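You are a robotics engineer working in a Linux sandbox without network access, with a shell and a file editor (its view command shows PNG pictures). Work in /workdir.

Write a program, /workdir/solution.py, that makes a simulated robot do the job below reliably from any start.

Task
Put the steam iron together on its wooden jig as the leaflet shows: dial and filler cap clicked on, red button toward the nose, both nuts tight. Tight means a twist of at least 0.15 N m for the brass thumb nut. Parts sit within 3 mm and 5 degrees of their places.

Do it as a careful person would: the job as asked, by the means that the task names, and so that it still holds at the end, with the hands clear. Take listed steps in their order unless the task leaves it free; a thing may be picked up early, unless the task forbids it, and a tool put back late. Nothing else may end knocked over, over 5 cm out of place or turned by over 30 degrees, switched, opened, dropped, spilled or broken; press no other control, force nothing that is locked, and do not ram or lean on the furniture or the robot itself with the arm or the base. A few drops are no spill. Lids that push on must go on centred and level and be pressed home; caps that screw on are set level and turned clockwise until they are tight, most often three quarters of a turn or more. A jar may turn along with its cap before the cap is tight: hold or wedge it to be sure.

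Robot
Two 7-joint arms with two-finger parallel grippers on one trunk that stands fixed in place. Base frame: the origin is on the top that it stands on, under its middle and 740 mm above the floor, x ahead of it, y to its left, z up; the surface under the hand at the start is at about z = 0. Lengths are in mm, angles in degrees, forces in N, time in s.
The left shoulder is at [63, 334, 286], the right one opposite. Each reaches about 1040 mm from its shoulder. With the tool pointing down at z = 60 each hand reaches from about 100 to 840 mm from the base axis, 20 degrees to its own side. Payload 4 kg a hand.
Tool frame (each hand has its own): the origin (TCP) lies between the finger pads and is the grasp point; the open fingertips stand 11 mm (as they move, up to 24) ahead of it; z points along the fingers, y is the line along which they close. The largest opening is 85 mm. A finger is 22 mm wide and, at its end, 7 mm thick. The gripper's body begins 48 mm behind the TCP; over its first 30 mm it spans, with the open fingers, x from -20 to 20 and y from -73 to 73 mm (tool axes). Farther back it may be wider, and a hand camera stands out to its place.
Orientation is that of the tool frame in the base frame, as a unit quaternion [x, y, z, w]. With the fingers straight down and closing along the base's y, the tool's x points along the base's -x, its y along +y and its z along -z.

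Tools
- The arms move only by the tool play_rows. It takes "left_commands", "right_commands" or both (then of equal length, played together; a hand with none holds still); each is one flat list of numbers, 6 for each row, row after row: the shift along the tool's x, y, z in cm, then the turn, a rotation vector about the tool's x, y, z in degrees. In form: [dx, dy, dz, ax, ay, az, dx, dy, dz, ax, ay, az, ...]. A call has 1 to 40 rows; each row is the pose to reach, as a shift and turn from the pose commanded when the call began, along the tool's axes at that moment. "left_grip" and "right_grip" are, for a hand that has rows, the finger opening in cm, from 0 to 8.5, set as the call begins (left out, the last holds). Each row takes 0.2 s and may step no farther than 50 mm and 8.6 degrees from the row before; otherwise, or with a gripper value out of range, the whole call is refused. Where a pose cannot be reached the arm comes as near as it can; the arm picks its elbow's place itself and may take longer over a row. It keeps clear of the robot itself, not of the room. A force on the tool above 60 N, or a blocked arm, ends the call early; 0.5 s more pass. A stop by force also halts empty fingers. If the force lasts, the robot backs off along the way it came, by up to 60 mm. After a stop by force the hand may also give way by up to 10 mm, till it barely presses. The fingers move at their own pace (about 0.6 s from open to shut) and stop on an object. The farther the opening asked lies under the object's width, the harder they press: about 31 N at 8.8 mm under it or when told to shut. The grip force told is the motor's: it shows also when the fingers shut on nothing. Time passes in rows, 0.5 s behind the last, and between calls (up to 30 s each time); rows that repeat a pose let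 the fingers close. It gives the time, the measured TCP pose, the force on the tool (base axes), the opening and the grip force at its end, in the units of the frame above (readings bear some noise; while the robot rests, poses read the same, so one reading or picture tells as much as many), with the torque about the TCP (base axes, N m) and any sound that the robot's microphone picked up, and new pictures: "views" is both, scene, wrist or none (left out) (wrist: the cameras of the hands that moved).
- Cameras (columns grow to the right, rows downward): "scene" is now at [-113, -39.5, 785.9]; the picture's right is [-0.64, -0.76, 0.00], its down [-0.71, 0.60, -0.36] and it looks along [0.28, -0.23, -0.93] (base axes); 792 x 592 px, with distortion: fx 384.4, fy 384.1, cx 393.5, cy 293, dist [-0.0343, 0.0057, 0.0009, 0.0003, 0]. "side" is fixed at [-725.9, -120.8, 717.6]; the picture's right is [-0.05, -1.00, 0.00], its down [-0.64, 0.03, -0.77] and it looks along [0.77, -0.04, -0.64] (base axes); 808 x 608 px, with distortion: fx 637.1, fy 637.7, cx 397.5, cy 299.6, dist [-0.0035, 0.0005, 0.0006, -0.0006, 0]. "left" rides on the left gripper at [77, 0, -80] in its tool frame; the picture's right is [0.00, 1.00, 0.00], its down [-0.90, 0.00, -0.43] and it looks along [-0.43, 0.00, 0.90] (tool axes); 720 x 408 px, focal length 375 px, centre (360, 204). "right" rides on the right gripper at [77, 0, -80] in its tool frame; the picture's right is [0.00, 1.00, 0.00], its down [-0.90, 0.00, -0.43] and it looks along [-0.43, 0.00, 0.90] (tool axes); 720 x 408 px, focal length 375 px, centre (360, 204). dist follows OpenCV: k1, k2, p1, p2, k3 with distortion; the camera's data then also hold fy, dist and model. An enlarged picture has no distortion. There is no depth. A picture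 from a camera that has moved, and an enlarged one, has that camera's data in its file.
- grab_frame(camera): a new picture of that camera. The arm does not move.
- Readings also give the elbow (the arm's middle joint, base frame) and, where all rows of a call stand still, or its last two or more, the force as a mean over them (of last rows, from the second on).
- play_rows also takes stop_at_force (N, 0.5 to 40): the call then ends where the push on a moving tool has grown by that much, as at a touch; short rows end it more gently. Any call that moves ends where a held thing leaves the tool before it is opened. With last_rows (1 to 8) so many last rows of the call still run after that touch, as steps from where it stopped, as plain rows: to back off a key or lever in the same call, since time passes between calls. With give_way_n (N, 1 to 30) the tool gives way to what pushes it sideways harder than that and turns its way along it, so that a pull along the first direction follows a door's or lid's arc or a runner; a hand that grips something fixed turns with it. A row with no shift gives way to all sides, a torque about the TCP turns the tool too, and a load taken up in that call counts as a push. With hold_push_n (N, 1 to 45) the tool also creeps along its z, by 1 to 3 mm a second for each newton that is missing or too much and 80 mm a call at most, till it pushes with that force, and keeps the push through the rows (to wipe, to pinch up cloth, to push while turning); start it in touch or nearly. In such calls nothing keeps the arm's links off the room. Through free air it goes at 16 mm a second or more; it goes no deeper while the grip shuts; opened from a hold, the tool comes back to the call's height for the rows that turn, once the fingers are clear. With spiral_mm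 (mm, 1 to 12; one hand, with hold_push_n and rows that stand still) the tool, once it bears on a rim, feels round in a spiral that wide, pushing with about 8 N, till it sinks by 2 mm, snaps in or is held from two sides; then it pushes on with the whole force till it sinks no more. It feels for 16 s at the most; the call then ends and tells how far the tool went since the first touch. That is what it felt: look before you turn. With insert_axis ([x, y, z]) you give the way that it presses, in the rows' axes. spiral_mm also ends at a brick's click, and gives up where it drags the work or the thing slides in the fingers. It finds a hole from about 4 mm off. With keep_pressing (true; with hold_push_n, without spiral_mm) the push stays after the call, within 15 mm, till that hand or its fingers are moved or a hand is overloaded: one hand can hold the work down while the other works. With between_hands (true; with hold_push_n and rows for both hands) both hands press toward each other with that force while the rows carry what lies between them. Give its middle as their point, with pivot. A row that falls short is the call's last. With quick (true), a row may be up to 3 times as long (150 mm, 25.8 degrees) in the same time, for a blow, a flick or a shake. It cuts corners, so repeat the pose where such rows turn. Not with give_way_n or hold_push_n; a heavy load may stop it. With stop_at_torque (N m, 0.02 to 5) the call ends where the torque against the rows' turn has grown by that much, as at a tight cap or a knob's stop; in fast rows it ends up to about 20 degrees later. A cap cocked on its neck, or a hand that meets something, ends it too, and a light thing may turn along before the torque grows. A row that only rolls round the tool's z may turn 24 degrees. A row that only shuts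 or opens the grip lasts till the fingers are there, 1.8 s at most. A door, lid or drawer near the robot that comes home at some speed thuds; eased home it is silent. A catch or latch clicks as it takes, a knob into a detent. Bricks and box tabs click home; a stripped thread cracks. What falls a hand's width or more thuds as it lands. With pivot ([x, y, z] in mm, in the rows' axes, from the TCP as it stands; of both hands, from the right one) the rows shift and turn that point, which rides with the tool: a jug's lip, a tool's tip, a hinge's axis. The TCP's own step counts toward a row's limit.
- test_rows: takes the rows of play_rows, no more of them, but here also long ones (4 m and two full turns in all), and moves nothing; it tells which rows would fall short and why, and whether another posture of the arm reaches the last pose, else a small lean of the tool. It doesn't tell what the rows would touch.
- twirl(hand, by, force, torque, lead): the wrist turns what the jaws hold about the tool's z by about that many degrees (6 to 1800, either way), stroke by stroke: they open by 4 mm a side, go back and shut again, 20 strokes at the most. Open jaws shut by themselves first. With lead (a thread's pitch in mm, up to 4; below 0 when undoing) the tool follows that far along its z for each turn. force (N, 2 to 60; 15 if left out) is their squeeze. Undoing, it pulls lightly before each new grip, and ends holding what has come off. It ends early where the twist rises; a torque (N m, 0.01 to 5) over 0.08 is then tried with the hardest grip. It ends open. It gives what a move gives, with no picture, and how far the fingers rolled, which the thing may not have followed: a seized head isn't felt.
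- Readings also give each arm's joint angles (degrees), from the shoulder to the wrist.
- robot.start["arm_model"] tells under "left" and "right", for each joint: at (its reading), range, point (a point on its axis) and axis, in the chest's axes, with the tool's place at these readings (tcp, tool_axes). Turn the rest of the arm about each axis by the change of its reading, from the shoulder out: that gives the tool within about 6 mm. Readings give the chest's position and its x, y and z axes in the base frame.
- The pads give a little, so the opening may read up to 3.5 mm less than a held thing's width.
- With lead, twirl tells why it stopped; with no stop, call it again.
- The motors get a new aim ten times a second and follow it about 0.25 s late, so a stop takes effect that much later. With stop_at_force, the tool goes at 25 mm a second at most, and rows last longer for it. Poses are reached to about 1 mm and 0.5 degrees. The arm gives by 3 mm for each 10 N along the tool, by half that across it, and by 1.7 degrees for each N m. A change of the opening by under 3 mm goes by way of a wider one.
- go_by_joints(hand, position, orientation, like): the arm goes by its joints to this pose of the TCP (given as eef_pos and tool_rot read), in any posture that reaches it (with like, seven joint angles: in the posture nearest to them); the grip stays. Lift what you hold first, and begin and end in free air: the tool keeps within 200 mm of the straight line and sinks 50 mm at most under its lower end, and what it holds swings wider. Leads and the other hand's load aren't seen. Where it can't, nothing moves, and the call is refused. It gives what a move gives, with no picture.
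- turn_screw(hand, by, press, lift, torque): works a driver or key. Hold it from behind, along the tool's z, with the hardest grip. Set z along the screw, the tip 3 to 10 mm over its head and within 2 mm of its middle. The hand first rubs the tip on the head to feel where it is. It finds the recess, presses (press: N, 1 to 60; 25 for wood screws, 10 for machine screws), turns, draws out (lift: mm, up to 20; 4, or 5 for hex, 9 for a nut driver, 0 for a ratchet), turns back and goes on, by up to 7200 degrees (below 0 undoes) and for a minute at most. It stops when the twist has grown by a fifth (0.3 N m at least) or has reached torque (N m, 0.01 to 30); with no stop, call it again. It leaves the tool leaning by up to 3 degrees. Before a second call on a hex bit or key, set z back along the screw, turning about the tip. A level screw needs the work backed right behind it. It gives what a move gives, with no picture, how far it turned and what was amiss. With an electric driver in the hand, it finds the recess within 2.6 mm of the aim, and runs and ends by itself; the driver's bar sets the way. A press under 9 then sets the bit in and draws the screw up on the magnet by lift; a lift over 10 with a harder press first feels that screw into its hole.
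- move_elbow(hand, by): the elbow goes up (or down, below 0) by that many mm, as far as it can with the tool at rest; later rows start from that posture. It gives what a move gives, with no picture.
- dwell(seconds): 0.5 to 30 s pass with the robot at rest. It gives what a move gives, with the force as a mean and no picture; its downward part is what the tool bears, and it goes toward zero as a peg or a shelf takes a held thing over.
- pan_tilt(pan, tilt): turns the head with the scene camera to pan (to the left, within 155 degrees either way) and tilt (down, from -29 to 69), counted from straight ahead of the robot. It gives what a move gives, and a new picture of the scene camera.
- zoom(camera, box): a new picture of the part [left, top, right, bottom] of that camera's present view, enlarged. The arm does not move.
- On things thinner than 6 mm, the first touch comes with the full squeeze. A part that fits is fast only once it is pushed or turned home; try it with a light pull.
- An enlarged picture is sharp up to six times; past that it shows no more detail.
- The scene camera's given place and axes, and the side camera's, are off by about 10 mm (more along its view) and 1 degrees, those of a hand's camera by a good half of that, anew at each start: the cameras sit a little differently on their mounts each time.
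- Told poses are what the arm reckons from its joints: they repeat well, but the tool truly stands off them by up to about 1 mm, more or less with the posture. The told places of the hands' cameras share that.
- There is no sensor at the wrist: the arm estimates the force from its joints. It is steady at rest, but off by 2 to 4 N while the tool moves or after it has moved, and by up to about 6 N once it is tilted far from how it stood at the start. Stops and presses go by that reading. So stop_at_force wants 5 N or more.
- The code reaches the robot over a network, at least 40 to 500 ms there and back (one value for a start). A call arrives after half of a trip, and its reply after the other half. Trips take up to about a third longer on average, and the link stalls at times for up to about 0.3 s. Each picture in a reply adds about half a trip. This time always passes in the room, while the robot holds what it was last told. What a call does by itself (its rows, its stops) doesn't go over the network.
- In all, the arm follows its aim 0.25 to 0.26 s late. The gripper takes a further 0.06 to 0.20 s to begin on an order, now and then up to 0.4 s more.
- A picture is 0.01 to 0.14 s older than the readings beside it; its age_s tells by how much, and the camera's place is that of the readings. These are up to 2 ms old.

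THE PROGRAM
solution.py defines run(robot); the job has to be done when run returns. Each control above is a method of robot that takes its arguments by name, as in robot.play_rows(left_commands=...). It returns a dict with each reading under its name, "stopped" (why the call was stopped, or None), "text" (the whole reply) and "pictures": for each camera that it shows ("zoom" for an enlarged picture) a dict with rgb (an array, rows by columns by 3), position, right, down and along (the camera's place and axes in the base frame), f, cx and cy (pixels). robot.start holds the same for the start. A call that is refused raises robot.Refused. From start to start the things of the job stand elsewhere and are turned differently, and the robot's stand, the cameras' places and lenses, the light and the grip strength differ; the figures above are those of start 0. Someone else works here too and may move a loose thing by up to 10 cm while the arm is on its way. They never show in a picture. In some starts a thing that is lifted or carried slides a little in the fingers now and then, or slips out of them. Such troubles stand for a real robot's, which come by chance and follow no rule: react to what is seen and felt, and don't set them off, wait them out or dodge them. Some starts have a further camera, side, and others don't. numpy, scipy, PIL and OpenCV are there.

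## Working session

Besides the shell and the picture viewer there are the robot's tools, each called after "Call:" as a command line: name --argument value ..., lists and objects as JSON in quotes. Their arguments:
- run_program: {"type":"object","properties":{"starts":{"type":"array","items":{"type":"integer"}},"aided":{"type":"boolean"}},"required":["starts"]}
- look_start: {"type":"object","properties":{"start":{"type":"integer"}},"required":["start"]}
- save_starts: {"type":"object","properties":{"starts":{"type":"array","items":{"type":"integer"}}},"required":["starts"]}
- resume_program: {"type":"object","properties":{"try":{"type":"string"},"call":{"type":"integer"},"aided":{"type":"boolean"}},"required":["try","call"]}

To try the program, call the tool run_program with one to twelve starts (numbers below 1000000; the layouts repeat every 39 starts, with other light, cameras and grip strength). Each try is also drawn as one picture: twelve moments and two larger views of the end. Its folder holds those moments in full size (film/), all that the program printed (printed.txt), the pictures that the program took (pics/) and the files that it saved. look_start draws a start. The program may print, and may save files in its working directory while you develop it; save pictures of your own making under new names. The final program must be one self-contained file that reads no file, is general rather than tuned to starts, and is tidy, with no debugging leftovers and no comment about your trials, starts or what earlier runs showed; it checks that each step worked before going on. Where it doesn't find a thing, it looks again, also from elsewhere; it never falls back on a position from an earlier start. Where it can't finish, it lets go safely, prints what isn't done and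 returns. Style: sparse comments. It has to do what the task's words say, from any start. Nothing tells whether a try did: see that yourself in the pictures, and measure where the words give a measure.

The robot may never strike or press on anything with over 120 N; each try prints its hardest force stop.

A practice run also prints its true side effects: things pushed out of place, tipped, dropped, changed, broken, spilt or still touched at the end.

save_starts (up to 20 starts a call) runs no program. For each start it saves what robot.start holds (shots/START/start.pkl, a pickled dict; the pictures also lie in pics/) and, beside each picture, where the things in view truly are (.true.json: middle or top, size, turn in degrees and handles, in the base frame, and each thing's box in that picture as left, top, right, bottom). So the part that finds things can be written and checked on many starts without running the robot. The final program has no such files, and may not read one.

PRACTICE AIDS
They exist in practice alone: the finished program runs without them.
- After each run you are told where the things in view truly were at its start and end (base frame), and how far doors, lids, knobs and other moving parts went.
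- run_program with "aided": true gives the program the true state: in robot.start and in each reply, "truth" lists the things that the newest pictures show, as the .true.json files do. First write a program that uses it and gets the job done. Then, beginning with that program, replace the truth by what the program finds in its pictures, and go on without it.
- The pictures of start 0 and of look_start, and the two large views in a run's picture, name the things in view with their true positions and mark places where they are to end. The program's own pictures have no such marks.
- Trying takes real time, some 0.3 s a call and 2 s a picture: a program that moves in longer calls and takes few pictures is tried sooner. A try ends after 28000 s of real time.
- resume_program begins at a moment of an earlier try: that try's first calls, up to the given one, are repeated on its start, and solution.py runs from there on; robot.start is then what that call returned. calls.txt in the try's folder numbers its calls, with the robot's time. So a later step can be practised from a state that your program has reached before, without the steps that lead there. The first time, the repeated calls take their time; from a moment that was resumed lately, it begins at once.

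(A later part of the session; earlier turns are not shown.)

```bash
cd /workdir && cat src/c_zfind.py src/d_arm.py src/e_plan.py
```

```text
# ---------------------------------------------------------------- finding things by their colours

# Ranges of lightness, warmth and greenness: logarithms of colour ratios, counted from the table's blue.
PAINTS = {
    "table": ((-1.3, 0.8), (-0.35, 0.21), (-0.08, 0.08)),
    "grey": ((-0.7, 1.5), (0.22, 0.62), (-0.06, 0.075)),
    "cream": ((0.2, 1.5), (0.3, 0.95), (-0.04, 0.125)),
    "ivory": ((0.1, 1.5), (0.35, 0.95), (0.0, 0.2)),
    "green": ((-0.3, 1.2), (0.2, 0.6), (0.095, 0.3)),
    "black": ((-4, -0.05), (0.2, 0.9), (-0.1, 0.16)),
    "yellow": ((-0.8, 1.5), (0.72, 4), (0.11, 1.2)),
    "red": ((-1.5, 1), (0.7, 4), (-1.5, -0.15)),
    "wood": ((-0.25, 1.5), (0.45, 1.9), (-0.02, 0.25)),
    "mat": ((-1.5, -0.06), (0.5, 1.5), (-0.1, 0.15)),
}


def line(a, b, n):
    return np.linspace(a, b, n)


def on_leaflet(xs, heights):
    return np.array([(x, 152 * h - 96, 265 * h) for x in xs for h in heights])


# For each kind: points, the paint that shows there, a weight (below 0: must not show). The first group is sought.
PROBES = {
    "jig": [(boat(-112, 102, 43, 12), "mat", 2), (rect(-114, -95, 37, 12), "mat", 1),
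            (outline([90, 105, 122], [44, 36, 28], 12), "wood", 1),
            (outline(np.linspace(-147, 128, 8), [66] * 8, 12), "wood", 2),
            (np.r_[outline(np.linspace(-174, 154, 7), [90] * 7, 6), rect(-176, 156, 30, 6)], "table", 2)],
    "plate": [(boat(-115, 106, 46, 6), "grey", 3), (line((-85, 0, 22), (35, 0, 22), 6), "grey", 2),
              (boat(-137, 144, 68, 3), "table", 4)],
    "shield": [(boat(-116, 104, 44, 18), "cream", 3), (line((-85, 0, 9), (30, 0, 9), 6), "table", 2),
               (boat(-141, 148, 72, 9), "table", 4)],
    "tank": [(boat(-103, 88, 19, 26), "green", 5), (boat(-134, 138, 50, 14), "table", 4)],
    "handle": [(line((31, 0, 66), (36, 0, 66), 2), "red", 2), (line((-72, 0, 60), (15, 0, 60), 7), "grey", 2.5),
               (line((52, 0, 60), (70, 0, 60), 2), "grey", 1),
               (np.r_[rect(-25, 25, 34, 53), rect(-65, 65, 38, 53), rect(-104, 100, 1, 53)], "table", 3)],
    "dial": [(circle(0, 0, 6, 16, 6), "ivory", 3), (circle(0, 0, 17.5, 11, 10), "black", 3),
             (circle(0, 0, 33, 8, 10), "table", 3)],
    "cap": [(circle(0, 0, 6.5, 11, 8), "yellow", 5), (circle(0, 0, 25, 7, 10), "table", 4)],
    "leaflet": [(on_leaflet((-198, -105, 0, 105, 198), (0.04, 0.33, 0.62, 0.95)), "cream", 5),
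                (np.r_[line((-200, -115, 0), (200, -115, 0), 8), rect(-232, 232, 12, 0) + [0, -85, 0]], "table", 4),
                (np.r_[on_leaflet((-230, 230), (0.55, 0.75, 0.95)), on_leaflet((-150, 0, 150), [1.08])], "cream", -2)],
}
PROBES["nut"] = PROBES["cap"]
FAR = 1e4


class Sight(View):
    """A view that knows its paints: +1 where a pixel has one, -1 where it has not, 0 where the robot is in the way."""

    def __init__(self, picture, blue=None):
        super().__init__(picture)
        self.depth = np.where(self.rgb.max(axis=2) > 0, FAR, 0).astype(np.float32)
        self.depth[[0, -1]] = self.depth[:, [0, -1]] = 0
        self.blue, self.maps = blue, {}
        self.camera, self.told = None, self.T

    def mask_balls(self, balls):
        points = apply(inv(self.T), balls[:, :3])
        for k in np.argsort(balls[:, 3] - points[:, 2]):
            p, uv, radius = points[k], self.pixels(points[k]), balls[k, 3]
            if p[2] > max(radius, 0.57 * norm(p) - radius):
                cv2.circle(self.depth, uv.astype(int), int(self.f * radius * norm(p) / p[2] ** 2), p[2] - radius, -1)

    def mask_shape(self, shape, T):
        for k in range(len(shape.planes)):
            points = apply(T, shape.points[shape.owner == k])
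            uv = self.pixels(points[points[:, 2] > 5]).clip(-1e4, 1e4)
            if len(uv):
                cv2.fillConvexPoly(self.depth, cv2.convexHull(uv.astype(np.int32)), 0)

    def in_sight(self, points, own=None):
        return super().in_sight(points, own) & (self.lookup(self.depth, self.pixels(points)) > points[:, 2])

    def lookup(self, image, uv):
        uv = np.clip(uv + 0.5, 0, self.size - 1).astype(int)
        return image[uv[..., 1], uv[..., 0]]

    def balance(self):
        """Measures the table's blue; what was known of it stays where too little of the table shows."""
        colours = self.soft[::3, ::3][self.depth[::3, ::3] == FAR] + 4
        blueness = np.log(colours[:, 2] / colours[:, 0]) - 2 * (colours[:, 2] < colours[:, 1])
        bluest = np.percentile(blueness, 95) if self.blue is None else np.log(self.blue[2] / self.blue[0]) + 0.04
        if np.mean(blueness > bluest - 0.16) > 0.04:
            self.blue = np.median(colours[blueness > bluest - 0.16], axis=0)
        return self.blue

    def paint(self, name):
        if not self.maps:
            r, g, b = np.log((self.soft + 4) / self.blue).transpose(2, 0, 1)
            self.maps["tones"] = np.stack([(r + g + b) / 3, r - b, g - (r + b) / 2], axis=2).astype(np.float32)
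        if name not in self.maps:
            low, high = np.array(PAINTS[name], float).T
            self.maps[name] = (cv2.inRange(self.maps["tones"], low, high) // 127).astype(np.int8) - 1
        return self.maps[name] * (self.depth == FAR)

    def table_points(self):
        mask = cv2.morphologyEx((self.paint("table") > 0).astype(np.uint8), cv2.MORPH_OPEN, np.ones((5, 5)))
        _, labels, stats, _ = cv2.connectedComponentsWithStats(mask)
        mask = (mask > 0) & (stats[labels, 4] > 2500)
        return self.on_plane(np.argwhere(mask[::3, ::3])[:, ::-1] * 3, 0)[:, :2]

    def rate(self, kind, places, z):
        """For rows of x, y, yaw: a score, and the worst agreement of a group of probes where it is in view."""
        c, s = np.cos(np.radians(places[:, 2:])), np.sin(np.radians(places[:, 2:]))
        means, shown = [], []
        for points, paint, weight in PROBES[kind]:
            x, y, height = points.T
            world = np.stack([places[:, :1] + c * x - s * y, places[:, 1:2] + s * x + c * y, z + height + 0 * c], 2)
            votes = np.sign(weight) * self.lookup(self.paint(paint), self.project(world))
            means.append(votes.mean(axis=1))
            shown.append(np.abs(votes).mean(axis=1))
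        score = np.average(means, axis=0, weights=[abs(group[2]) for group in PROBES[kind]])
        return 0.6 * score + 0.4 * np.min(means, axis=0), (np.array(means) / np.maximum(shown, 0.3)).min(axis=0)

    def find(self, kind, area, z=0.0):
        """Likely places of the kind inside the polygon `area`, as (score, pose), the best first."""
        step, extent = (4, 12) if kind in ROUND else {"leaflet": (16, 200), "handle": (6, 80)}.get(kind, (8, 120))
        low, high = area.min(axis=0), area.max(axis=0)
        grid = np.mgrid[low[0]:high[0]:step, low[1]:high[1]:step].transpose(1, 2, 0)
        points, paint, _ = PROBES[kind][0]
        top = np.dstack([grid, np.full(grid.shape[:2], z + points[:, 2].mean())])
        painted = (self.lookup(self.paint(paint), self.project(top)) > 0).astype(np.float32)
        close = cv2.blur(painted, (extent // step | 1,) * 2) > (0.002 if kind == "handle" else 0.15)
        inside = cv2.fillConvexPoly(np.zeros(close.shape, np.uint8), ((area - low) / step).astype(int)[:, ::-1], 1)
        cells = grid[close & (inside > 0)]
        yaws = [0] if kind in ROUND else range(-180, 180, 6)
        places = np.concatenate([np.c_[cells, np.full(len(cells), yaw)] for yaw in yaws])
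        score = np.concatenate([self.rate(kind, chunk, z)[0] for chunk in np.array_split(places, len(yaws))])
        around = np.mgrid[-3:4, -3:4, -3:4].reshape(3, -1).T * [step / 3, step / 3, 0 if kind in ROUND else 2]
        found = []
        while len(score) and score.max() > 0.15 and len(found) < 6:
            best = places[score.argmax()]
            score[(norm(places[:, :2] - best[:2], axis=1) < extent + 8) & (abs(wrap(places[:, 2] - best[2])) < 90)] = -1
            fine, agreement = self.rate(kind, best + around, z)
            x, y, yaw = best + around[fine >= fine.max() - 0.02].mean(axis=0)
            found.append((fine.max() * (agreement[fine.argmax()] > 0.45), flat(x, y, z, yaw)))
        return sorted((f for f in found if f[0] > 0.3), key=lambda f: -f[0])

    def settle(self, kind, T, reaches=(8, 5, 3, 2)):
        """Moves a thing that lies level onto its edges. Returns its pose and the share of its edges that were met."""
        back, spread = inv(self.T), [20, 20, 0.01 if kind in ROUND else 10]
        x, share, count, _ = fit([(self, SHAPES[kind], lambda x: back @ T @ flat(x[0], x[1], 0, x[2]))],
                                 np.zeros(3), spread, reaches)
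        return T @ flat(x[0], x[1], 0, x[2]), share if count > 25 else 0.0

    def close_up(self, kind, T):
        """Settles a thing from several starts around where it was last seen."""
        best = (T, 0.0)
        for x, y in product((0, -5, 5), repeat=2):
            best = max(best, self.settle(kind, T @ flat(x, y), (5, 4, 3, 2, 1.2)), key=lambda result: result[1])
            if best[1] > 0.85:
                break
        return best

    def has_hole(self, T):
        """Tells a nut from the cap."""
        middle = np.concatenate([circle(0, 0, r, 13, 10) for r in (0.7, 1.8, 3)])
        inner, outer = (self.colours(self.project(apply(T, p))[None])[0].sum(axis=1)
                        for p in (middle, circle(0, 0, 7, 13)))
        return np.percentile(inner, 10) / np.median(outer)

def spin(axis, angles):
    K = np.cross(np.eye(3), axis)
    s, c = np.sin(angles)[:, None, None], np.cos(angles)[:, None, None]
    return np.eye(3) + s * K + (1 - c) * (K @ K)


class Arm:
    """Kinematics of one arm, for many postures at once."""

    def __init__(self, model, chest):
        self.at, self.limits = np.array(model["at"]), np.array(model["range"])
        self.axes, self.points = unit(np.array(model["axis"])), np.array(model["point"]) + chest
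        self.tool = pose(np.array(model["tcp"]) + chest)
        self.tool[:3, :3] = Rotation.from_matrix(np.array(model["tool_axes"]).T).as_matrix()
        (points,), (axes,), (self.upright,) = self.forward(np.zeros(7))
        self.signs = np.sign([axes[i, 1 if i % 2 else 2] for i in range(7)])
        self.shoulder = np.r_[points[0, :2], points[1, 2]]
        self.lengths = np.diff([*points[[1, 3, 5], 2], self.upright[2, 3]])
        foot = self.shoulder * [1, 1, 0]
        self.stand = np.r_[capsule(foot, self.shoulder, 48, 12), [(*self.shoulder, 62)],
                           capsule(foot + [-18, 0, 10], foot + [-18, 0, 70], 46, 3)]

    def forward(self, Q):
        turned = np.radians(np.atleast_2d(Q) - self.at)
        T = np.tile(np.eye(4), (len(turned), 1, 1))
        points, axes = [], []
        for i in range(7):
            points.append(T[:, :3, :3] @ self.points[i] + T[:, :3, 3])
            axes.append(T[:, :3, :3] @ self.axes[i])
            T[:, :3, :3] = T[:, :3, :3] @ spin(self.axes[i], turned[:, i])
            T[:, :3, 3] = points[-1] - T[:, :3, :3] @ self.points[i]
        return np.stack(points, axis=1), np.stack(axes, axis=1), T @ self.tool

    def tool_at(self, q):
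        return self.forward(q)[2][0]

    def links(self, Q):
        """Balls along the upper arm and the forearm, and the tool's poses."""
        points, _, tools = self.forward(Q)
        share = np.linspace(0, 1, 9)[1:, None]
        centres = np.concatenate([points[:, None, i] * (1 - share) + points[:, None, i + 2] * share for i in (1, 3)], 1)
        return np.concatenate([centres, np.full((*centres.shape[:2], 1), 52.0)], axis=2), tools

    def body(self, q, opening=85):
        links, tools = self.links(q)
        return np.r_[self.stand, links[0], placed(tools[0], hand_balls(opening))]

    def solve(self, tools, swivel):
        """Joint angles for tool poses, the elbow swung by `swivel` from its highest place; and which ones hold."""
        a, b, c = self.lengths
        line = tools[:, :3, 3] - c * tools[:, :3, 2] - self.shoulder
        u, d = unit(line), np.clip(norm(line, axis=1), a - b + 20, a + b - 1)
        up = unit(EZ - u * u[:, 2:])
        swivel = np.radians(swivel)[:, None]
        out = up * np.cos(swivel) + np.cross(u, up) * np.sin(swivel)
        rise = np.arccos((a * a + d * d - b * b) / (2 * a * d))[:, None]
        z, y = u * np.cos(rise) + out * np.sin(rise), np.cross(out, u)
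        upper = np.stack([np.cross(y, z), y, z], axis=2)
        bend = np.pi - np.arccos((a * a + b * b - d * d) / (2 * a * b))

        def zyz(M):
            return np.c_[np.arctan2(M[:, 1, 2], M[:, 0, 2]), np.arccos(np.clip(M[:, 2, 2], -1, 1)),
                         np.arctan2(M[:, 2, 1], -M[:, 2, 0])]

        first = zyz(upper)
        back = np.abs(first[:, 2]) > np.pi / 2
        first[back] = first[back] * [1, -1, 1] + [np.pi, 0, np.pi]
        last = zyz((upper @ spin(EY, bend)).transpose(0, 2, 1) @ tools[:, :3, :3] @ self.upright[:3, :3].T)
        return self.reach(wrap(np.degrees(np.c_[first, bend, last]) * self.signs), tools)

    def reach(self, Q, tools, rounds=5):
        """From postures Q to the tool poses by least joint motion."""
        for k in range(rounds + 1):
            points, axes, now = self.forward(Q)
            turn = Rotation.from_matrix(tools[:, :3, :3] @ now[:, :3, :3].transpose(0, 2, 1)).as_rotvec()
            miss = np.c_[tools[:, :3, 3] - now[:, :3, 3], 300 * turn]
            if k < rounds:
                J = np.concatenate([np.cross(axes, now[:, None, :3, 3] - points), 300 * axes], axis=2)
                step = J @ np.linalg.solve(J.transpose(0, 2, 1) @ J + 100 * np.eye(6), miss[:, :, None])
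                Q = Q + np.degrees(step[:, :, 0]).clip(-15, 15)
        return Q, (norm(miss, axis=1) < 1) & (self.slack(Q) > 0)

    def slack(self, Q):
        """Degrees to the nearest joint limit, less what is kept in reserve."""
        reserve = np.array([[4, 3, 4, 12, 4, 3, 5], [4, 3, 4, 2.5, 4, 3, 5]])
        return np.minimum(Q - self.limits[:, 0] - reserve[0], self.limits[:, 1] - reserve[1] - Q).min(axis=-1)



class Space:
    """What one arm must keep clear of: things as (kind, pose), walls as (normal, offset), and the rest of the robot."""

    def __init__(self, arm, things, walls, others, floor=0.0, doubt=0.0):
        self.arm, self.balls, self.floor = arm, np.r_[MAST, others], floor
        solids = [(normal[None], np.array([offset])) for normal, offset in [(EZ, 0.0)] + walls]
        for kind, T in things:
            for normals, offsets in HULLS[kind].planes:
                normals = normals @ T[:3, :3].T
                solids.append((normals, offsets + normals @ T[:3, 3] + (doubt if kind == "leaflet" else 0)))
        self.normals, self.offsets = (np.concatenate(column) for column in zip(*solids))
        self.firsts = np.cumsum([0] + [len(offsets) for _, offsets in solids[:-1]])

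    def from_solids(self, balls, table=True):
        heights = np.maximum.reduceat(balls[..., :3] @ self.normals.T - self.offsets, self.firsts, axis=-1)
        return (heights[..., 0 if table else 1:].min(axis=-1) - balls[..., 3]).min(axis=-1)

    @staticmethod
    def from_balls(balls, others):
        gaps = cdist(balls[..., :3].reshape(-1, 3), others[:, :3]) - others[:, 3]
        return (gaps.min(axis=1).reshape(balls.shape[:-1]) - balls[..., 3]).min(axis=-1)

    def hand_room(self, tools, opening, load=None):
        """The gaps of the hand to the things, and to the robot less a reserve; a load counts toward the second."""
        balls = placed(tools, hand_balls(opening))
        gap = np.minimum(self.from_solids(balls), (balls[..., 2] - balls[..., 3]).min(axis=1) - self.floor)
        if load is not None:
            balls = np.concatenate([balls, placed(tools, load)], axis=1)
        return np.minimum(gap, self.from_balls(balls, np.r_[self.balls, self.arm.stand]) - 8)

    def room(self, Q, opening, load=None, carried=False):
        """For each posture the smallest gap. A load that is not yet carried may touch things."""
        links, tools = self.arm.links(Q)
        gap = np.minimum(self.from_solids(links), self.from_balls(links, self.balls)) - 8
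        gap = np.minimum(gap, self.hand_room(tools, opening, load))
        tips = placed(tools, hand_balls(opening)[::3] if load is None else np.r_[hand_balls(opening)[::3], load[::3]])
        upper = norm(tips[:, :, None, :3] - links[:, None, :6, :3], axis=3) - tips[..., 3:] - 60
        gap = np.minimum(gap, upper.min(axis=(1, 2)))
        return np.minimum(gap, self.from_solids(placed(tools, load))) if carried and load is not None else gap

    def postures(self, tools, shifts, opening, load=None):
        """For each tool pose the best posture that also allows a straight shift: costs, postures before and after."""
        cost, before, after = np.full(len(tools), np.inf), np.zeros((len(tools), 7)), np.zeros((len(tools), 7))
        shifts = np.broadcast_to(shifts, (len(tools), 3))
        wrists = norm(tools[:, :3, 3] - self.arm.lengths[2] * tools[:, :3, 2] - self.arm.shoulder, axis=1)
        open_ones = np.flatnonzero((wrists > 230) & (wrists < self.arm.lengths[:2].sum()))
        if len(open_ones):
            open_ones = open_ones[self.hand_room(tools[open_ones], opening, load) > 0.3]
        for swivels in ([0], [15, -15, 30, -30], [45, -45, 60, -60]):
            if not len(open_ones):
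                break
            i, swivel = np.repeat(open_ones, len(swivels)), np.tile(swivels, len(open_ones)).astype(float)
            Q, ok = self.arm.solve(tools[i], swivel)
            first, slack, gap = Q, np.full(len(i), np.inf), np.zeros(len(i))
            for share in np.linspace(0, 1, 7 if shifts.any() else 1):
                i, swivel, first, Q, slack, gap = (column[ok] for column in (i, swivel, first, Q, slack, gap))
                if not len(i):
                    ok = ok[:0]
                    break
                Q, ok = self.arm.reach(Q, shifted(tools[i], share * shifts[i]), 3)
                last = share == 1 or not shifts.any()
                gap = self.room(Q, opening, load, carried=last)
                ok, slack = ok & (gap > (8 if last else 0)), np.minimum(slack, self.arm.slack(Q))
            for k in np.flatnonzero(ok):
                price = abs(swivel[k]) / 15 + 2 * np.exp(-slack[k] / 5) + 2 * np.exp(-gap[k] / 20)
                if price < cost[i[k]]:
                    cost[i[k]], before[i[k]], after[i[k]] = price, first[k], Q[k]
            open_ones = open_ones[cost[open_ones] > 1 + max(swivels) / 15]
        return cost, before, after

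    def route(self, start, goal, opening, load=None):
        """Postures to pass through, joined by straight moves of the joints, or None."""
        random = np.random.default_rng(0)
        for count, wanted in ((0, 25), (40, 25), (120, 12)):
            nodes = np.array([start, goal])
            if count:
                share = np.r_[[0, 1] * 5, random.random(count)][:, None]
                Q = start + share * (goal - start)
                Q[10:, :3] += random.normal(0, [20, 5, 20], (count, 3))
                tools = self.arm.forward(Q)[2]
                outward = unit((tools[:, :3, 3] - self.arm.shoulder) * [1, 1, 0])
                tools[:, :3, 3] += random.uniform(0, 300, (len(Q), 1)) * EZ
                tools[4:, :3, 3] += random.uniform(-250, 100, (len(Q) - 4, 1)) * outward[4:]
                Q, _ = self.arm.reach(Q, tools)
                nodes = np.r_[nodes, Q[(self.arm.slack(Q) > 0) & (self.room(Q, opening, load, True) > wanted)]]
            needed = np.minimum(self.room(nodes, opening, load, True) - 3, wanted)
            lengths = norm((nodes[:, None] - nodes) * [2, 2, 1, 1.5, 0.7, 1, 0.3], axis=2) + 25
            checked = np.zeros(lengths.shape, bool)
            for _ in range(400):
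                total, before = dijkstra(lengths, indices=0, return_predecessors=True)
                if np.isinf(total[1]):
                    break
                path = [1]
                while path[0]:
                    path.insert(0, before[path[0]])
                for a, b in zip(path, path[1:]):
                    if not checked[a, b]:
                        steps = np.linspace(nodes[a], nodes[b], int(lengths[a, b] / 3))
                        floor = np.linspace(needed[a], needed[b], len(steps))
                        checked[a, b] = (self.room(steps, opening, load, True) > floor).all()
                    if not checked[a, b]:
                        lengths[a, b] = lengths[b, a] = 0
                        break
                else:
                    return nodes[path[1:]]
        return None


# ---------------------------------------------------------------- grips

# The width held, the opening to come with, and how far to draw back from the table and to rise over the seat.
Grip = namedtuple("Grip", "width opening retreat rise")
GRIPS = {"plate": Grip(40, 66, 165, 150), "shield": Grip(34.5, 54, 130, 160), "tank": Grip(58.5, 80, 130, 150),
         "handle": Grip(30, 56, 130, 125), "dial": Grip(39, 60, 130, 115), "cap": Grip(24, 46, 130, 115),
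         "nut": Grip(23.5, 46, 130, 70)}
# Where the fingertips go in a part's frame: x, y, z, yaw, and what that costs.
SPOTS = {"plate": [(-12, 0, 9, 0, 0), (-43, 0, 9, 180, 0.3)],
         "shield": [(-25, y, 8, yaw, 0) for y in (37.7, -37.7) for yaw in (0, 180)],
         "tank": [(-35, 0, 8, 180, 0), (-20, 0, 8, 0, 0.5)],
         "handle": [(-8, 0, 44, 0, 0), (-3, 0, 44, 180, 0)],
         **{kind: [(0, 0, 3.5, yaw, 0) for yaw in range(-180, 180, 20)] for kind in ROUND}}
PITCHES = (0, 6, -6, 12, -12, 24, -24, 36, 48)
# How far a rough hold may differ from those: along the part, in yaw, and in roll.
ROUGH = {"plate": ((0,), (0, -25, 25), (0, -10, 10)), "shield": ((0, -45, 45), (0, -25, 25), (0, -10, 10)),
         "tank": ((0, -40, 40), (0, -20, 20), (0, -10, 10)), "handle": ((0, -15), (0, -25, 25), (0, -22, 22, -42, 42)),
         **{kind: ((0,), (0, 10), (0, -6, 6, -12, 12)) for kind in ROUND}}
HEEL = [(-115.3, y, 8, yaw, 1) for y, yaw in ((-5, 90), (5, -90))]


def load_balls(kind, T):
    return np.c_[apply(T, HULLS[kind].points[::2]), np.zeros(len(HULLS[kind].points[::2]))]


def grips(kind, spots, alongs=(0,), skews=(0,), rolls=(0,)):
    """Tool poses in the part's frame, with what each costs."""
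    width, found = GRIPS[kind].width, []
    for (x, y, z, yaw, cost), along, skew, roll, pitch in product(spots, alongs, skews, rolls, PITCHES):
        z = max(z, (9 if kind == "plate" else 3) + (width / 2 + 8) * np.sin(np.radians(abs(roll))))
        T = downward((x + along, y, z + 8 * np.sin(np.radians(abs(pitch)))), yaw + skew, pitch, roll)
        found.append((cost + abs(pitch) / 8 + abs(along) / 30 + abs(skew) / 12 + abs(roll) / 5, T))
    return np.array([cost for cost, _ in found]), np.array([T for _, T in found]) @ pose((0, 0, -fingertip(width)))


def way_out(tools):
    """The direction in which a hand leaves the table: between straight up and back along its fingers."""
    return unit(EZ - tools[..., :3, 2])
```

```bash
cd /workdir && cat src/f_rig.py src/g_bench.py
```

```text
# ---------------------------------------------------------------- moving and looking

class Rig:
    """The robot's controls, with its latest readings and what is known of its cameras."""

    def __init__(self, robot):
        self.robot, self.state = robot, dict(robot.start)
        chest = np.array(self.state["chest position"])
        self.arms = {hand: Arm(self.state["arm_model"][hand], chest) for hand in HANDS}
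        self.lens = {camera: np.eye(4) for camera in (*HANDS, "scene")}
        self.eye, self.blue, self.calibrated, self.sounds = {}, {}, set(), []

    def call(self, name, **arguments):
        try:
            reply = getattr(self.robot, name)(**arguments)
        except self.robot.Refused as refusal:
            raise Trouble(f"{name} was refused: {refusal}") from None
        self.state.update(reply)
        self.sounds += re.findall(r"[a-z]+", " ".join(re.findall(r"^heard:(.*)", reply["text"], re.MULTILINE)))
        trace(self, name, arguments, reply)  #dbg
        return reply

    def read(self, hand, name):
        return np.array(self.state[f"{hand}_{name}"], float)

    def tool(self, hand):
        T = pose(self.read(hand, "eef_pos"))
        T[:3, :3] = Rotation.from_quat(self.read(hand, "tool_rot")).as_matrix()
        return T

    def joints(self, hand):
        return self.read(hand, "joint angles")

    def opening(self, hand):
        return float(self.read(hand, "gripper_width"))

    def body(self, hand):
        return self.arms[hand].body(self.joints(hand), self.opening(hand))

    def rows(self, hand, rows, grip=None, **options):
        options[hand + "_commands"] = np.ravel(rows).astype(float).tolist()
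        if grip is not None:
            options[hand + "_grip"] = float(np.clip(grip, 0, 85)) / 10
        return self.call("play_rows", **options)

    def grip(self, hand, opening):
        self.rows(hand, np.zeros((3, 6)), opening)

    def rest(self):
        self.call("dwell", seconds=0.5)

    def move(self, hand, goal, pace=25.0, **options):
        """Goes straight to a pose by `pace` mm a row. Returns why it stopped short, if it did."""
        while True:
            step = inv(self.tool(hand)) @ goal
            whole = np.r_[step[:3, 3] / 10, turn_of(step)]
            count = int(max(10 * norm(whole[:3]) / pace, norm(whole[3:]) / 5)) + 1
            shares = np.arange(1, count + 1)[:38] / count
            stopped = self.rows(hand, np.r_[shares, shares[-1]][:, None] * whole, **options)["stopped"]
            if stopped or count <= 38:
                return stopped
            if norm((inv(self.tool(hand)) @ goal)[:3, 3]) > norm(step[:3, 3]) - 10 * pace:
                return "the arm falls short"

    def go(self, hand, goal, within=3.0, **options):
        """Moves through free air and corrects what the joints' friction leaves over."""
        for _ in range(4):
            stopped = self.move(hand, goal, **options)
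            if stopped:
                raise Trouble(f"the {hand} arm was stopped: {stopped}")
            miss = inv(self.tool(hand)) @ goal
            if norm(miss[:3, 3]) + 0.5 * norm(turn_of(miss)) < within:
                return
        if norm(miss[:3, 3]) > 4:
            raise Trouble(f"the {hand} arm falls short")

    def advance(self, hand, goal, pace, force=7):
        """Feels its way toward a pose for as long as it gets on. Returns how far off it ends."""
        left = apart(self.tool(hand), goal)[0]
        while True:
            stopped = self.move(hand, goal, pace, stop_at_force=force)
            before, left = left, apart(self.tool(hand), goal)[0]
            if not stopped or left < 4.5 or before - left < 2:
                return left

    def follow(self, hand, postures):
        """Goes by the joints, in hops so short that the robot has no choice of way."""
        arm = self.arms[hand]
        for goal in postures:
            start = self.joints(hand)
            for hops in range(int(np.abs(goal - start)[:6].max() / 50) + 1, 9):
                Q = np.linspace(start, goal, 2 * hops + 1)
                tools = arm.forward(Q)[2]
                bulge = tools[1::2, :3, 3] - (tools[:-1:2, :3, 3] + tools[2::2, :3, 3]) / 2
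                if norm(bulge, axis=1).max() < 70 and bulge[:, 2].min() > -25:
                    break
            for q, T in zip(Q[2::2], tools[2::2]):
                turn = Rotation.from_matrix(T[:3, :3]).as_quat()
                stopped = self.call("go_by_joints", hand=hand, position=T[:3, 3].tolist(), orientation=turn.tolist(),
                                    like=q.tolist())["stopped"]
                if stopped:
                    raise Trouble(f"the {hand} arm was stopped: {stopped}")

    def sight(self, camera, picture, whole=True):
        sight = Sight(picture, None if whole and camera == "scene" else self.blue.get(camera))
        sight.camera, sight.told, sight.T = camera, sight.T, sight.T @ self.lens[camera]
        balls = np.concatenate([MAST[:-6]] + [self.arms[h].stand if h == camera else self.body(h) for h in HANDS])
        sight.mask_balls(balls + [0, 0, 0, 6 if camera == "scene" else 0])
        if camera != "scene":
            sight.mask_shape(fingers(self.opening(camera)), inv(MOUNT @ self.lens[camera]))
            self.eye[camera] = inv(self.tool(camera)) @ sight.T
        if whole:
            self.blue[camera] = sight.balance()
        return sight

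    def look(self, camera):
        return self.sight(camera, self.call("grab_frame", camera=camera)["pictures"][camera])

    def magnify(self, sight, points):
        """An enlarged picture of the part of a fresh sight that holds the points."""
        uv = sight.project(points).clip(0, sight.size)
        half = sight.size * np.clip(((np.ptp(uv, axis=0) + 16) / sight.size).max(), 1 / 6, 1) / 2
        middle = np.clip((uv.min(axis=0) + uv.max(axis=0)) / 2, half, sight.size - half)
        box = np.r_[middle - half, middle + half].astype(int).tolist()
        return self.sight(sight.camera, self.call("zoom", camera=sight.camera, box=box)["pictures"]["zoom"], False)


# ---------------------------------------------------------------- what stands where

@dataclass(eq=False)
class Thing:
    kind: str
    T: np.ndarray
    trust: float = 1.0

    def covers(self, other):
        normals, offsets = HULLS[self.kind].planes[0]
        points = apply(inv(self.T) @ other.T, HULLS[other.kind].points * [0.6, 0.6, 0]) * [1, 1, 0] + EZ
        return bool(((points @ normals.T - offsets).max(axis=1) < 0).any())


class Bench:
    """The table, the things on it, and the ways between them."""

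    def __init__(self, rig):
        self.rig = rig
        self.loose, self.jig, self.mounted = [], None, {}
        self.table, self.area, self.walls = np.zeros((0, 2)), None, []
        self.first_bodies = np.concatenate([MAST] + [rig.body(hand) for hand in HANDS])
        self.floor, self.doubt = 280.0, 60.0

    def measure_table(self, sight):
        """Any edge of the table may have a wall behind it, unless the robot already stood out over it."""
        self.table = np.r_[self.table, sight.table_points()]
        if len(self.table) < 500:
            raise Trouble("the table is not in view")
        self.area = cv2.boxPoints(cv2.minAreaRect(self.table.astype(np.float32))).astype(float)
        self.walls = []
        for corner, inward in zip(self.area, unit(np.roll(self.area, -1, axis=0) - self.area)):
            normal, edge = np.r_[inward, 0], inward @ corner
            reached = (self.first_bodies[:, :3] @ normal - self.first_bodies[:, 3]).min()
            if reached > edge - 50:
                self.walls.append((normal, min(edge + self.doubt / 2 + 10, reached - 22)))

    def inside(self, points):
        """How far points lie within the table's edges."""
        inward = unit(np.roll(self.area, -1, axis=0) - self.area)
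        return (points @ inward.T - (inward * self.area).sum(axis=1)).min(axis=-1)

    def hands(self):
        return [hand for hand in HANDS if hand in self.rig.calibrated]

    def stack(self):
        on_jig = [Thing(kind_of(name), self.jig @ T) for name, T in self.mounted.items()]
        return ([] if self.jig is None else [Thing("jig", self.jig)]) + on_jig

    def missing(self):
        """How many of each kind should lie about but are not known of."""
        kinds = ["leaflet"] + ["jig"] * (self.jig is None) + [kind_of(n) for n in SEATS if n not in self.mounted]
        return Counter(kinds) - Counter(thing.kind for thing in self.loose)

    def note(self, sight, kinds=None):
        """Takes over what a sight shows of the loose things."""
        for thing in self.stack()[1:]:
            sight.mask_shape(HULLS[thing.kind], inv(sight.T) @ thing.T)
        wanted = self.missing() + Counter(thing.kind for thing in self.loose)
        near, hits = sight.camera != "scene", []
        for kind in {"cap" if kind == "nut" else kind for kind in kinds or wanted}:
            for score, T in sight.find(kind, self.area):
                T, share = sight.settle(kind, T, (8, 5, 3, 2) if near else (12, 8, 6))
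                hits.append(Thing(kind, T, score * (0.5 + 0.5 * share) * (1 if near else 0.8)))
        kept = [Thing(old.kind, old.T, min(old.trust, 0.9 * old.trust + 0.05)) for old in self.loose
                if sight.rate(old.kind, np.array([[*old.T[:2, 3], yaw_of(old.T)]]), old.T[2, 3])[0][0] > -0.25]
        self.loose = []
        for thing in sorted(hits + kept, key=lambda thing: -thing.trust - (thing.kind == "shield") * 0.15):
            if any(thing.covers(other) or other.covers(thing) for other in self.loose + self.stack()[:1]):
                continue
            if thing.kind == "cap" and thing in hits and not ("cap" in wanted and self.is_cap(sight, thing)):
                thing.kind = "nut"
            if wanted[thing.kind] > 0:
                wanted[thing.kind] -= 1
                self.loose.append(thing)
        report(self, sight)  #dbg

    def is_cap(self, sight, thing):
        if sight.f / norm(thing.T[:3, 3] - sight.T[:3, 3]) < 0.8:
            sight = self.rig.magnify(sight, apply(thing.T, HULLS["cap"].points))
        T, _ = sight.settle("cap", thing.T, (5, 3, 2))
        log("   hole", round(sight.has_hole(T), 2), T[:2, 3])  #dbg
        return sight.has_hole(T) > 0.85

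    def space(self, hand, without=None, now=False):
        """The other arm counts as it stands now, or else as folded out of the way."""
        other = self.rig.arms[other_than(hand)]
        column = np.r_[other.stand, capsule(other.shoulder, other.shoulder + 350 * EZ, 50, 8)]
        things = [(t.kind, t.T) for t in self.loose + self.stack() if t is not without]
        things += [("studs", without.T)] if without and without.kind == "plate" else []
        return Space(self.rig.arms[hand], things, self.walls, self.rig.body(other_than(hand)) if now else column,
                     self.floor, self.doubt)

    def park(self, hand, avoid=None):
        """Folds an arm high over its own stand, turned away from the balls to avoid."""
        q, space = self.rig.joints(hand), self.space(hand, now=True)
        Q = np.array([q] + [(turn, lean, 0, 80 - lean, 0, 100, q[6])
                            for turn in range(-165, 166, 15) for lean in (-25, -10, 10)])
        links, tools = space.arm.links(Q)
        bodies = np.concatenate([links, placed(tools, hand_balls(85))], axis=1)
        gap = np.zeros(len(Q)) if avoid is None else np.minimum(space.from_balls(bodies[:, 4:], avoid), 110)
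        cost = np.abs(Q - q)[:, :6].max(axis=1) / 4 + np.abs(Q[:, 1] + 10) / 2 - gap
        cost[1:] += np.where(space.room(Q[1:], 85) > 10, 5, np.inf)
        cost[0] += 0 if tools[0, 2, 3] > 410 and q[1] < 16 else 1000
        for k in np.argsort(cost)[:8]:
            way = space.route(q, Q[k], self.rig.opening(hand)) if k else []
            if way is not None:
                return self.rig.follow(hand, way)

    def travel(self, hand, posture, load=None):
        arm, start, opening = self.rig.arms[hand], self.rig.joints(hand), self.rig.opening(hand)
        way = self.space(hand).route(start, posture, opening, load)
        if way is not None:
            passed = np.concatenate([np.linspace(a, b, 6) for a, b in zip([start, *way], way)])
            self.park(other_than(hand), np.concatenate([arm.body(q) for q in passed]))
            way = self.space(hand, now=True).route(start, posture, opening, load)
        if way is None:
            raise Trouble(f"there is no way for the {hand} arm")
        self.rig.follow(hand, way)

    def viewpoints(self, hand, target, distances, pitches=(0, 25, 45), aside=(0,)):
        """Postures from which a hand's camera has a free view of a point: costs, postures, the cameras' poses."""
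        tools = []
        for yaw, pitch, distance, side in product(range(-180, 180, 30), pitches, distances, aside):
            T = downward((0, 0, 0), yaw, pitch)
            tools.append(flat(*target - apply(T @ MOUNT, (side, 0, distance))) @ T)
        tools, space = np.array(tools), self.space(hand)
        cost, Q, _ = space.postures(tools, np.zeros(3), self.rig.opening(hand))
        sightlines = np.linspace(target + 10 * EZ, (tools @ MOUNT)[:, :3, 3], 12, axis=1)
        free = space.from_balls(np.dstack([sightlines, np.zeros((len(tools), 12))]), np.r_[space.balls, space.arm.stand])
        ok = np.isfinite(cost) & (free > 0)
        return cost[ok] + np.abs(Q[ok] - self.rig.joints(hand)).max(axis=1) / 60, Q[ok], tools[ok] @ MOUNT

    def look_from(self, hand, posture):
        self.travel(hand, posture)
        self.rig.rest()
        return self.rig.look(hand)

    def glance(self, x, y):
        pan, tilt = np.degrees([np.arctan2(y, x + 100), np.arctan2(790, np.hypot(x + 100, y))])
        reply = self.rig.call("pan_tilt", pan=float(np.clip(pan, -150, 150)), tilt=float(min(tilt + 5, 68)))
        return self.rig.sight("scene", reply["pictures"]["scene"])

    def scan(self):
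        """Looks the table over with the head, one half after the other."""
        sides = np.diff(self.area[:3], axis=0)
        for share in (-0.22, 0.22):
            yield self.glance(*self.area.mean(axis=0) + share * max(sides, key=norm))

    def survey(self):
        """Parks the arms, sets the cameras right by the jig, and finds the things."""
        rig = self.rig
        self.measure_table(rig.sight("scene", rig.state["pictures"]["scene"]))
        for sight in self.scan():
            self.measure_table(sight)
        for hand, arm in rig.arms.items():
            tool = arm.forward(rig.joints(hand))[2]
            rig.follow(hand, arm.reach(rig.joints(hand)[None], raised(tool, max(360 - tool[0, 2, 3], 10)))[0])
        for hand in HANDS:
            self.park(hand, capsule((0, 0, 600), (*self.area.mean(axis=0), 0), 150, 8))
        for sight in chain(self.scan(), (self.glance(x, y) for x, y in product((500, 0), (0, 500, -500)))):
            self.measure_table(sight)
            self.note(sight, ("jig", "leaflet"))
            if len(self.loose) == 2:
                break
        else:
            raise Trouble("the jig or the leaflet was not found")
        self.floor = 150.0
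        if not [hand for hand in HANDS if self.calibrate_hand(hand)]:
            raise Trouble("no hand's camera got a good view of the jig")
        for hand in HANDS:
            self.park(hand, capsule((0, 0, 600), self.jig[:3, 3], 150, 8))
        if self.calibrate_head():
            self.table, self.doubt = np.zeros((0, 2)), 10.0
            self.loose = [Thing(thing.kind, thing.T, 0.1) for thing in self.loose]
        for sight in self.scan():
            self.table = np.r_[self.table, sight.table_points()]
            self.note(sight)
        self.measure_table(self.glance(*self.area.mean(axis=0)))
        self.peer(list(self.missing()), 4)
        self.floor = 0.0

    def search(self, kind):
        """If no thing of the kind is known of, looks for one: with the head, then with the hands."""
        if any(thing.kind == kind for thing in self.loose):
            return
        self.floor, self.table = 150.0, np.zeros((0, 2))
        try:
            for hand in HANDS:
                self.park(hand, capsule((0, 0, 600), self.jig[:3, 3], 150, 8))
            for sight in self.scan():
                self.table = np.r_[self.table, sight.table_points()]
                self.note(sight)
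            if not any(thing.kind == kind for thing in self.loose):
                self.peer([kind], 10)
        finally:
            self.floor = 0.0
        if not any(thing.kind == kind for thing in self.loose):
            raise Trouble(f"no {kind} was found")

    def peer(self, kinds, looks):
        """Looks with the hands' cameras for missing things, first where the head saw no bare table."""
        low, high = self.area.min(axis=0), self.area.max(axis=0)
        cells = np.mgrid[low[0]:high[0]:25, low[1]:high[1]:25, 8:9].reshape(3, -1).T
        cells = cells[self.inside(cells[:, :2]) > 20]
        space, spots = self.space(HANDS[0]), np.c_[cells, np.zeros(len(cells))][:, None]
        vacant = (space.from_solids(spots, False) > 12) & (space.from_balls(spots, np.r_[space.balls, space.arm.stand]) > 0)
        for leaflet in (thing for thing in self.loose if thing.kind == "leaflet"):
            vacant &= apply(inv(leaflet.T), cells)[:, 1] < -40
        hidden = KDTree(self.table).query(cells[:, :2])[0] > 12
        chance = np.where(vacant & hidden, 1, 0.02) * np.exp(-(norm(cells - self.jig[:3, 3], axis=1) / 600) ** 2)
        near, wanted = cdist(cells, cells) < 110, self.missing()
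        for _ in range(looks):
            if all(self.missing()[kind] < min(wanted[kind], 2) for kind in kinds):
                return
            k = (near @ chance * (chance > chance.max() / 5)).argmax()
            views = [(*view, hand) for hand in self.hands() for view in zip(*self.viewpoints(hand, cells[k], (330, 420)))]
            chance[near[k]] *= 0.3
            log("peer", cells[k], len(views))  #dbg
            with suppress(Trouble):
                for _, posture, _, hand in sorted(views, key=lambda view: view[0])[:1]:
                    sight = self.look_from(hand, posture)
                    self.note(sight)
                    chance[sight.in_sight(apply(inv(sight.T), cells))] *= 0.1

    def spot_jig(self, sight):
        hits = [(score, *sight.settle("jig", T, (10, 6, 4, 3))) for score, T in sight.find("jig", self.area)]
        return max(hits, key=lambda hit: hit[0] * hit[2])[1] if hits else None

    def calibrate_hand(self, hand):
        """Finds how a hand's camera truly sits, and the jig's place, from several views of the empty jig."""
        jig = next(thing.T for thing in self.stack() + self.loose if thing.kind == "jig")
        cost, Q, cameras = self.viewpoints(hand, apply(jig, (-10, 0, JIG_TOP)), (280, 350), (0, 25), (-80, 80))
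        sights, places, novelty = [], [], np.full(len(cost), 1.6)
        aims = (inv(cameras) @ jig)[:, 0, 3]
        for attempt in range(min(8, len(cost))):
            k = (cost / 8 + np.abs(Q - self.rig.joints(hand)).max(axis=1) / 200 - novelty
                 + (aims * (-1) ** attempt > 0)).argmin()
            novelty = np.minimum(novelty, norm(cameras[:, :3, :3] - cameras[k, :3, :3], axis=(1, 2)))
            cost[k] = np.inf
            with suppress(Trouble):
                sight = self.look_from(hand, Q[k])
                place = self.spot_jig(sight)
                if place is not None:
                    sights.append(sight)
                    places.append(place)
            if len(sights) == 5:
                break
        if len(sights) < 3:
            return False
        jig = min(places, key=lambda T: sum(norm(T - other) + 100 * norm((T - other)[:3, :3]) for other in places))
        x, share, _, error = fit(
            [(s, SHAPES["jig"], lambda x, s=s: inv(s.told @ nudge(x)) @ jig @ flat(x[6], x[7], 0, x[8])) for s in sights],
            np.zeros(9), [8, 8, 8, 1.5, 1.5, 1.5, 30, 30, 5], (25, 18, 12, 8, 5, 3, 2, 1.5))
        log("calibrated", hand, len(sights), x[:6], (jig @ flat(x[6], x[7], 0, x[8]))[:2, 3], round(yaw_of(jig) + x[8], 2), round(share, 2), error)  #dbg
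        if share < 0.7:
            return False
        self.rig.lens[hand], self.jig = nudge(x), jig @ flat(x[6], x[7], 0, x[8])
        self.rig.calibrated.add(hand)
        self.loose = [thing for thing in self.loose if thing.kind != "jig"]
        return True

    def calibrate_head(self):
        sight = self.rig.magnify(self.glance(*self.jig[:2, 3]), apply(self.jig, rect(-240, 220, 150, 0)))
        place = self.spot_jig(sight)
        if place is None:
            return False
        first = inv(sight.T) @ self.jig @ inv(place) @ sight.T
        x, share, _, _ = fit([(sight, SHAPES["jig"], lambda x: inv(sight.T @ first @ nudge(x)) @ self.jig)],
                             np.zeros(6), [20, 20, 20, 1, 1, 1], (10, 7, 5, 3, 2, 2))
        log("head", (first @ nudge(x))[:3, 3], turn_of(first @ nudge(x)), round(share, 2))  #dbg
        if share > 0.7:
            self.rig.lens["scene"] = first @ nudge(x)
        return share > 0.7

    def seat(self, name):
        """Where a part belongs, going by the part that it sits on."""
        under = {"plate": None, "dial": "tank", "cap": "tank"}.get(name, "plate")
        return self.jig @ (flat(0, 0, JIG_TOP) if under is None else self.mounted[under] @ inv(SEATS[under])) @ SEATS[name]

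    def inspect(self, sights, newest=None):
        """Fits the jig and all that is on it to sights. Returns the share of the newest part's edges that were met."""
        names, jig, poses = list(self.mounted), self.jig, dict(self.mounted)
        spread = [2, 2, 1, 0.12, 0.12, 0.5]
        for name in names:
            spread += [2, 2, 3, 2, 2, 2] if name == newest else [0.3, 0.3, 0.1, 0.02, 0.02, 0.2]
        terms = []
        for sight in sights:
            back = inv(sight.T) @ jig
            sight.covers = [(SHAPES[kind_of(name)], back @ poses[name]) for name in names]
            terms.append((sight, SHAPES["jig"], lambda x, back=back: back @ nudge(x)))
            terms += [(sight, SHAPES[kind_of(name)],
                       lambda x, back=back, k=k: back @ nudge(x) @ poses[names[k]] @ nudge(x[6 * k + 6:]))
                      for k, name in enumerate(names)]
        x, share, count, _ = fit(terms, np.zeros(len(spread)), spread, (4, 2.5, 1.5, 1, 0.8))
        log("  inspect", round(share, 2), count, x[:6], *[f"{n[:2]}{x[6 * k + 6:6 * k + 12][[0, 1, 2, 3, 4, 5] if n == newest else [0, 1, 5]]}" for k, n in enumerate(names)])  #dbg
        [snap(f"insp{j}", s, [(sh, f(x)) for ss, sh, f in terms if ss is s], 2) for j, s in enumerate(sights)]  #dbg
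        if share > 0.5 and count > 120:
            self.jig = flat(*(jig @ nudge(x))[:3, 3], yaw_of(jig) + x[5])
            self.mounted = {name: poses[name] @ nudge(x[6 * k + 6:]) for k, name in enumerate(names)}
        if newest:
            sight, shape, place = terms[1 + names.index(newest)]
            return fit([(sight, shape, lambda _: place(x))], [0], [1], [1])[1]
```

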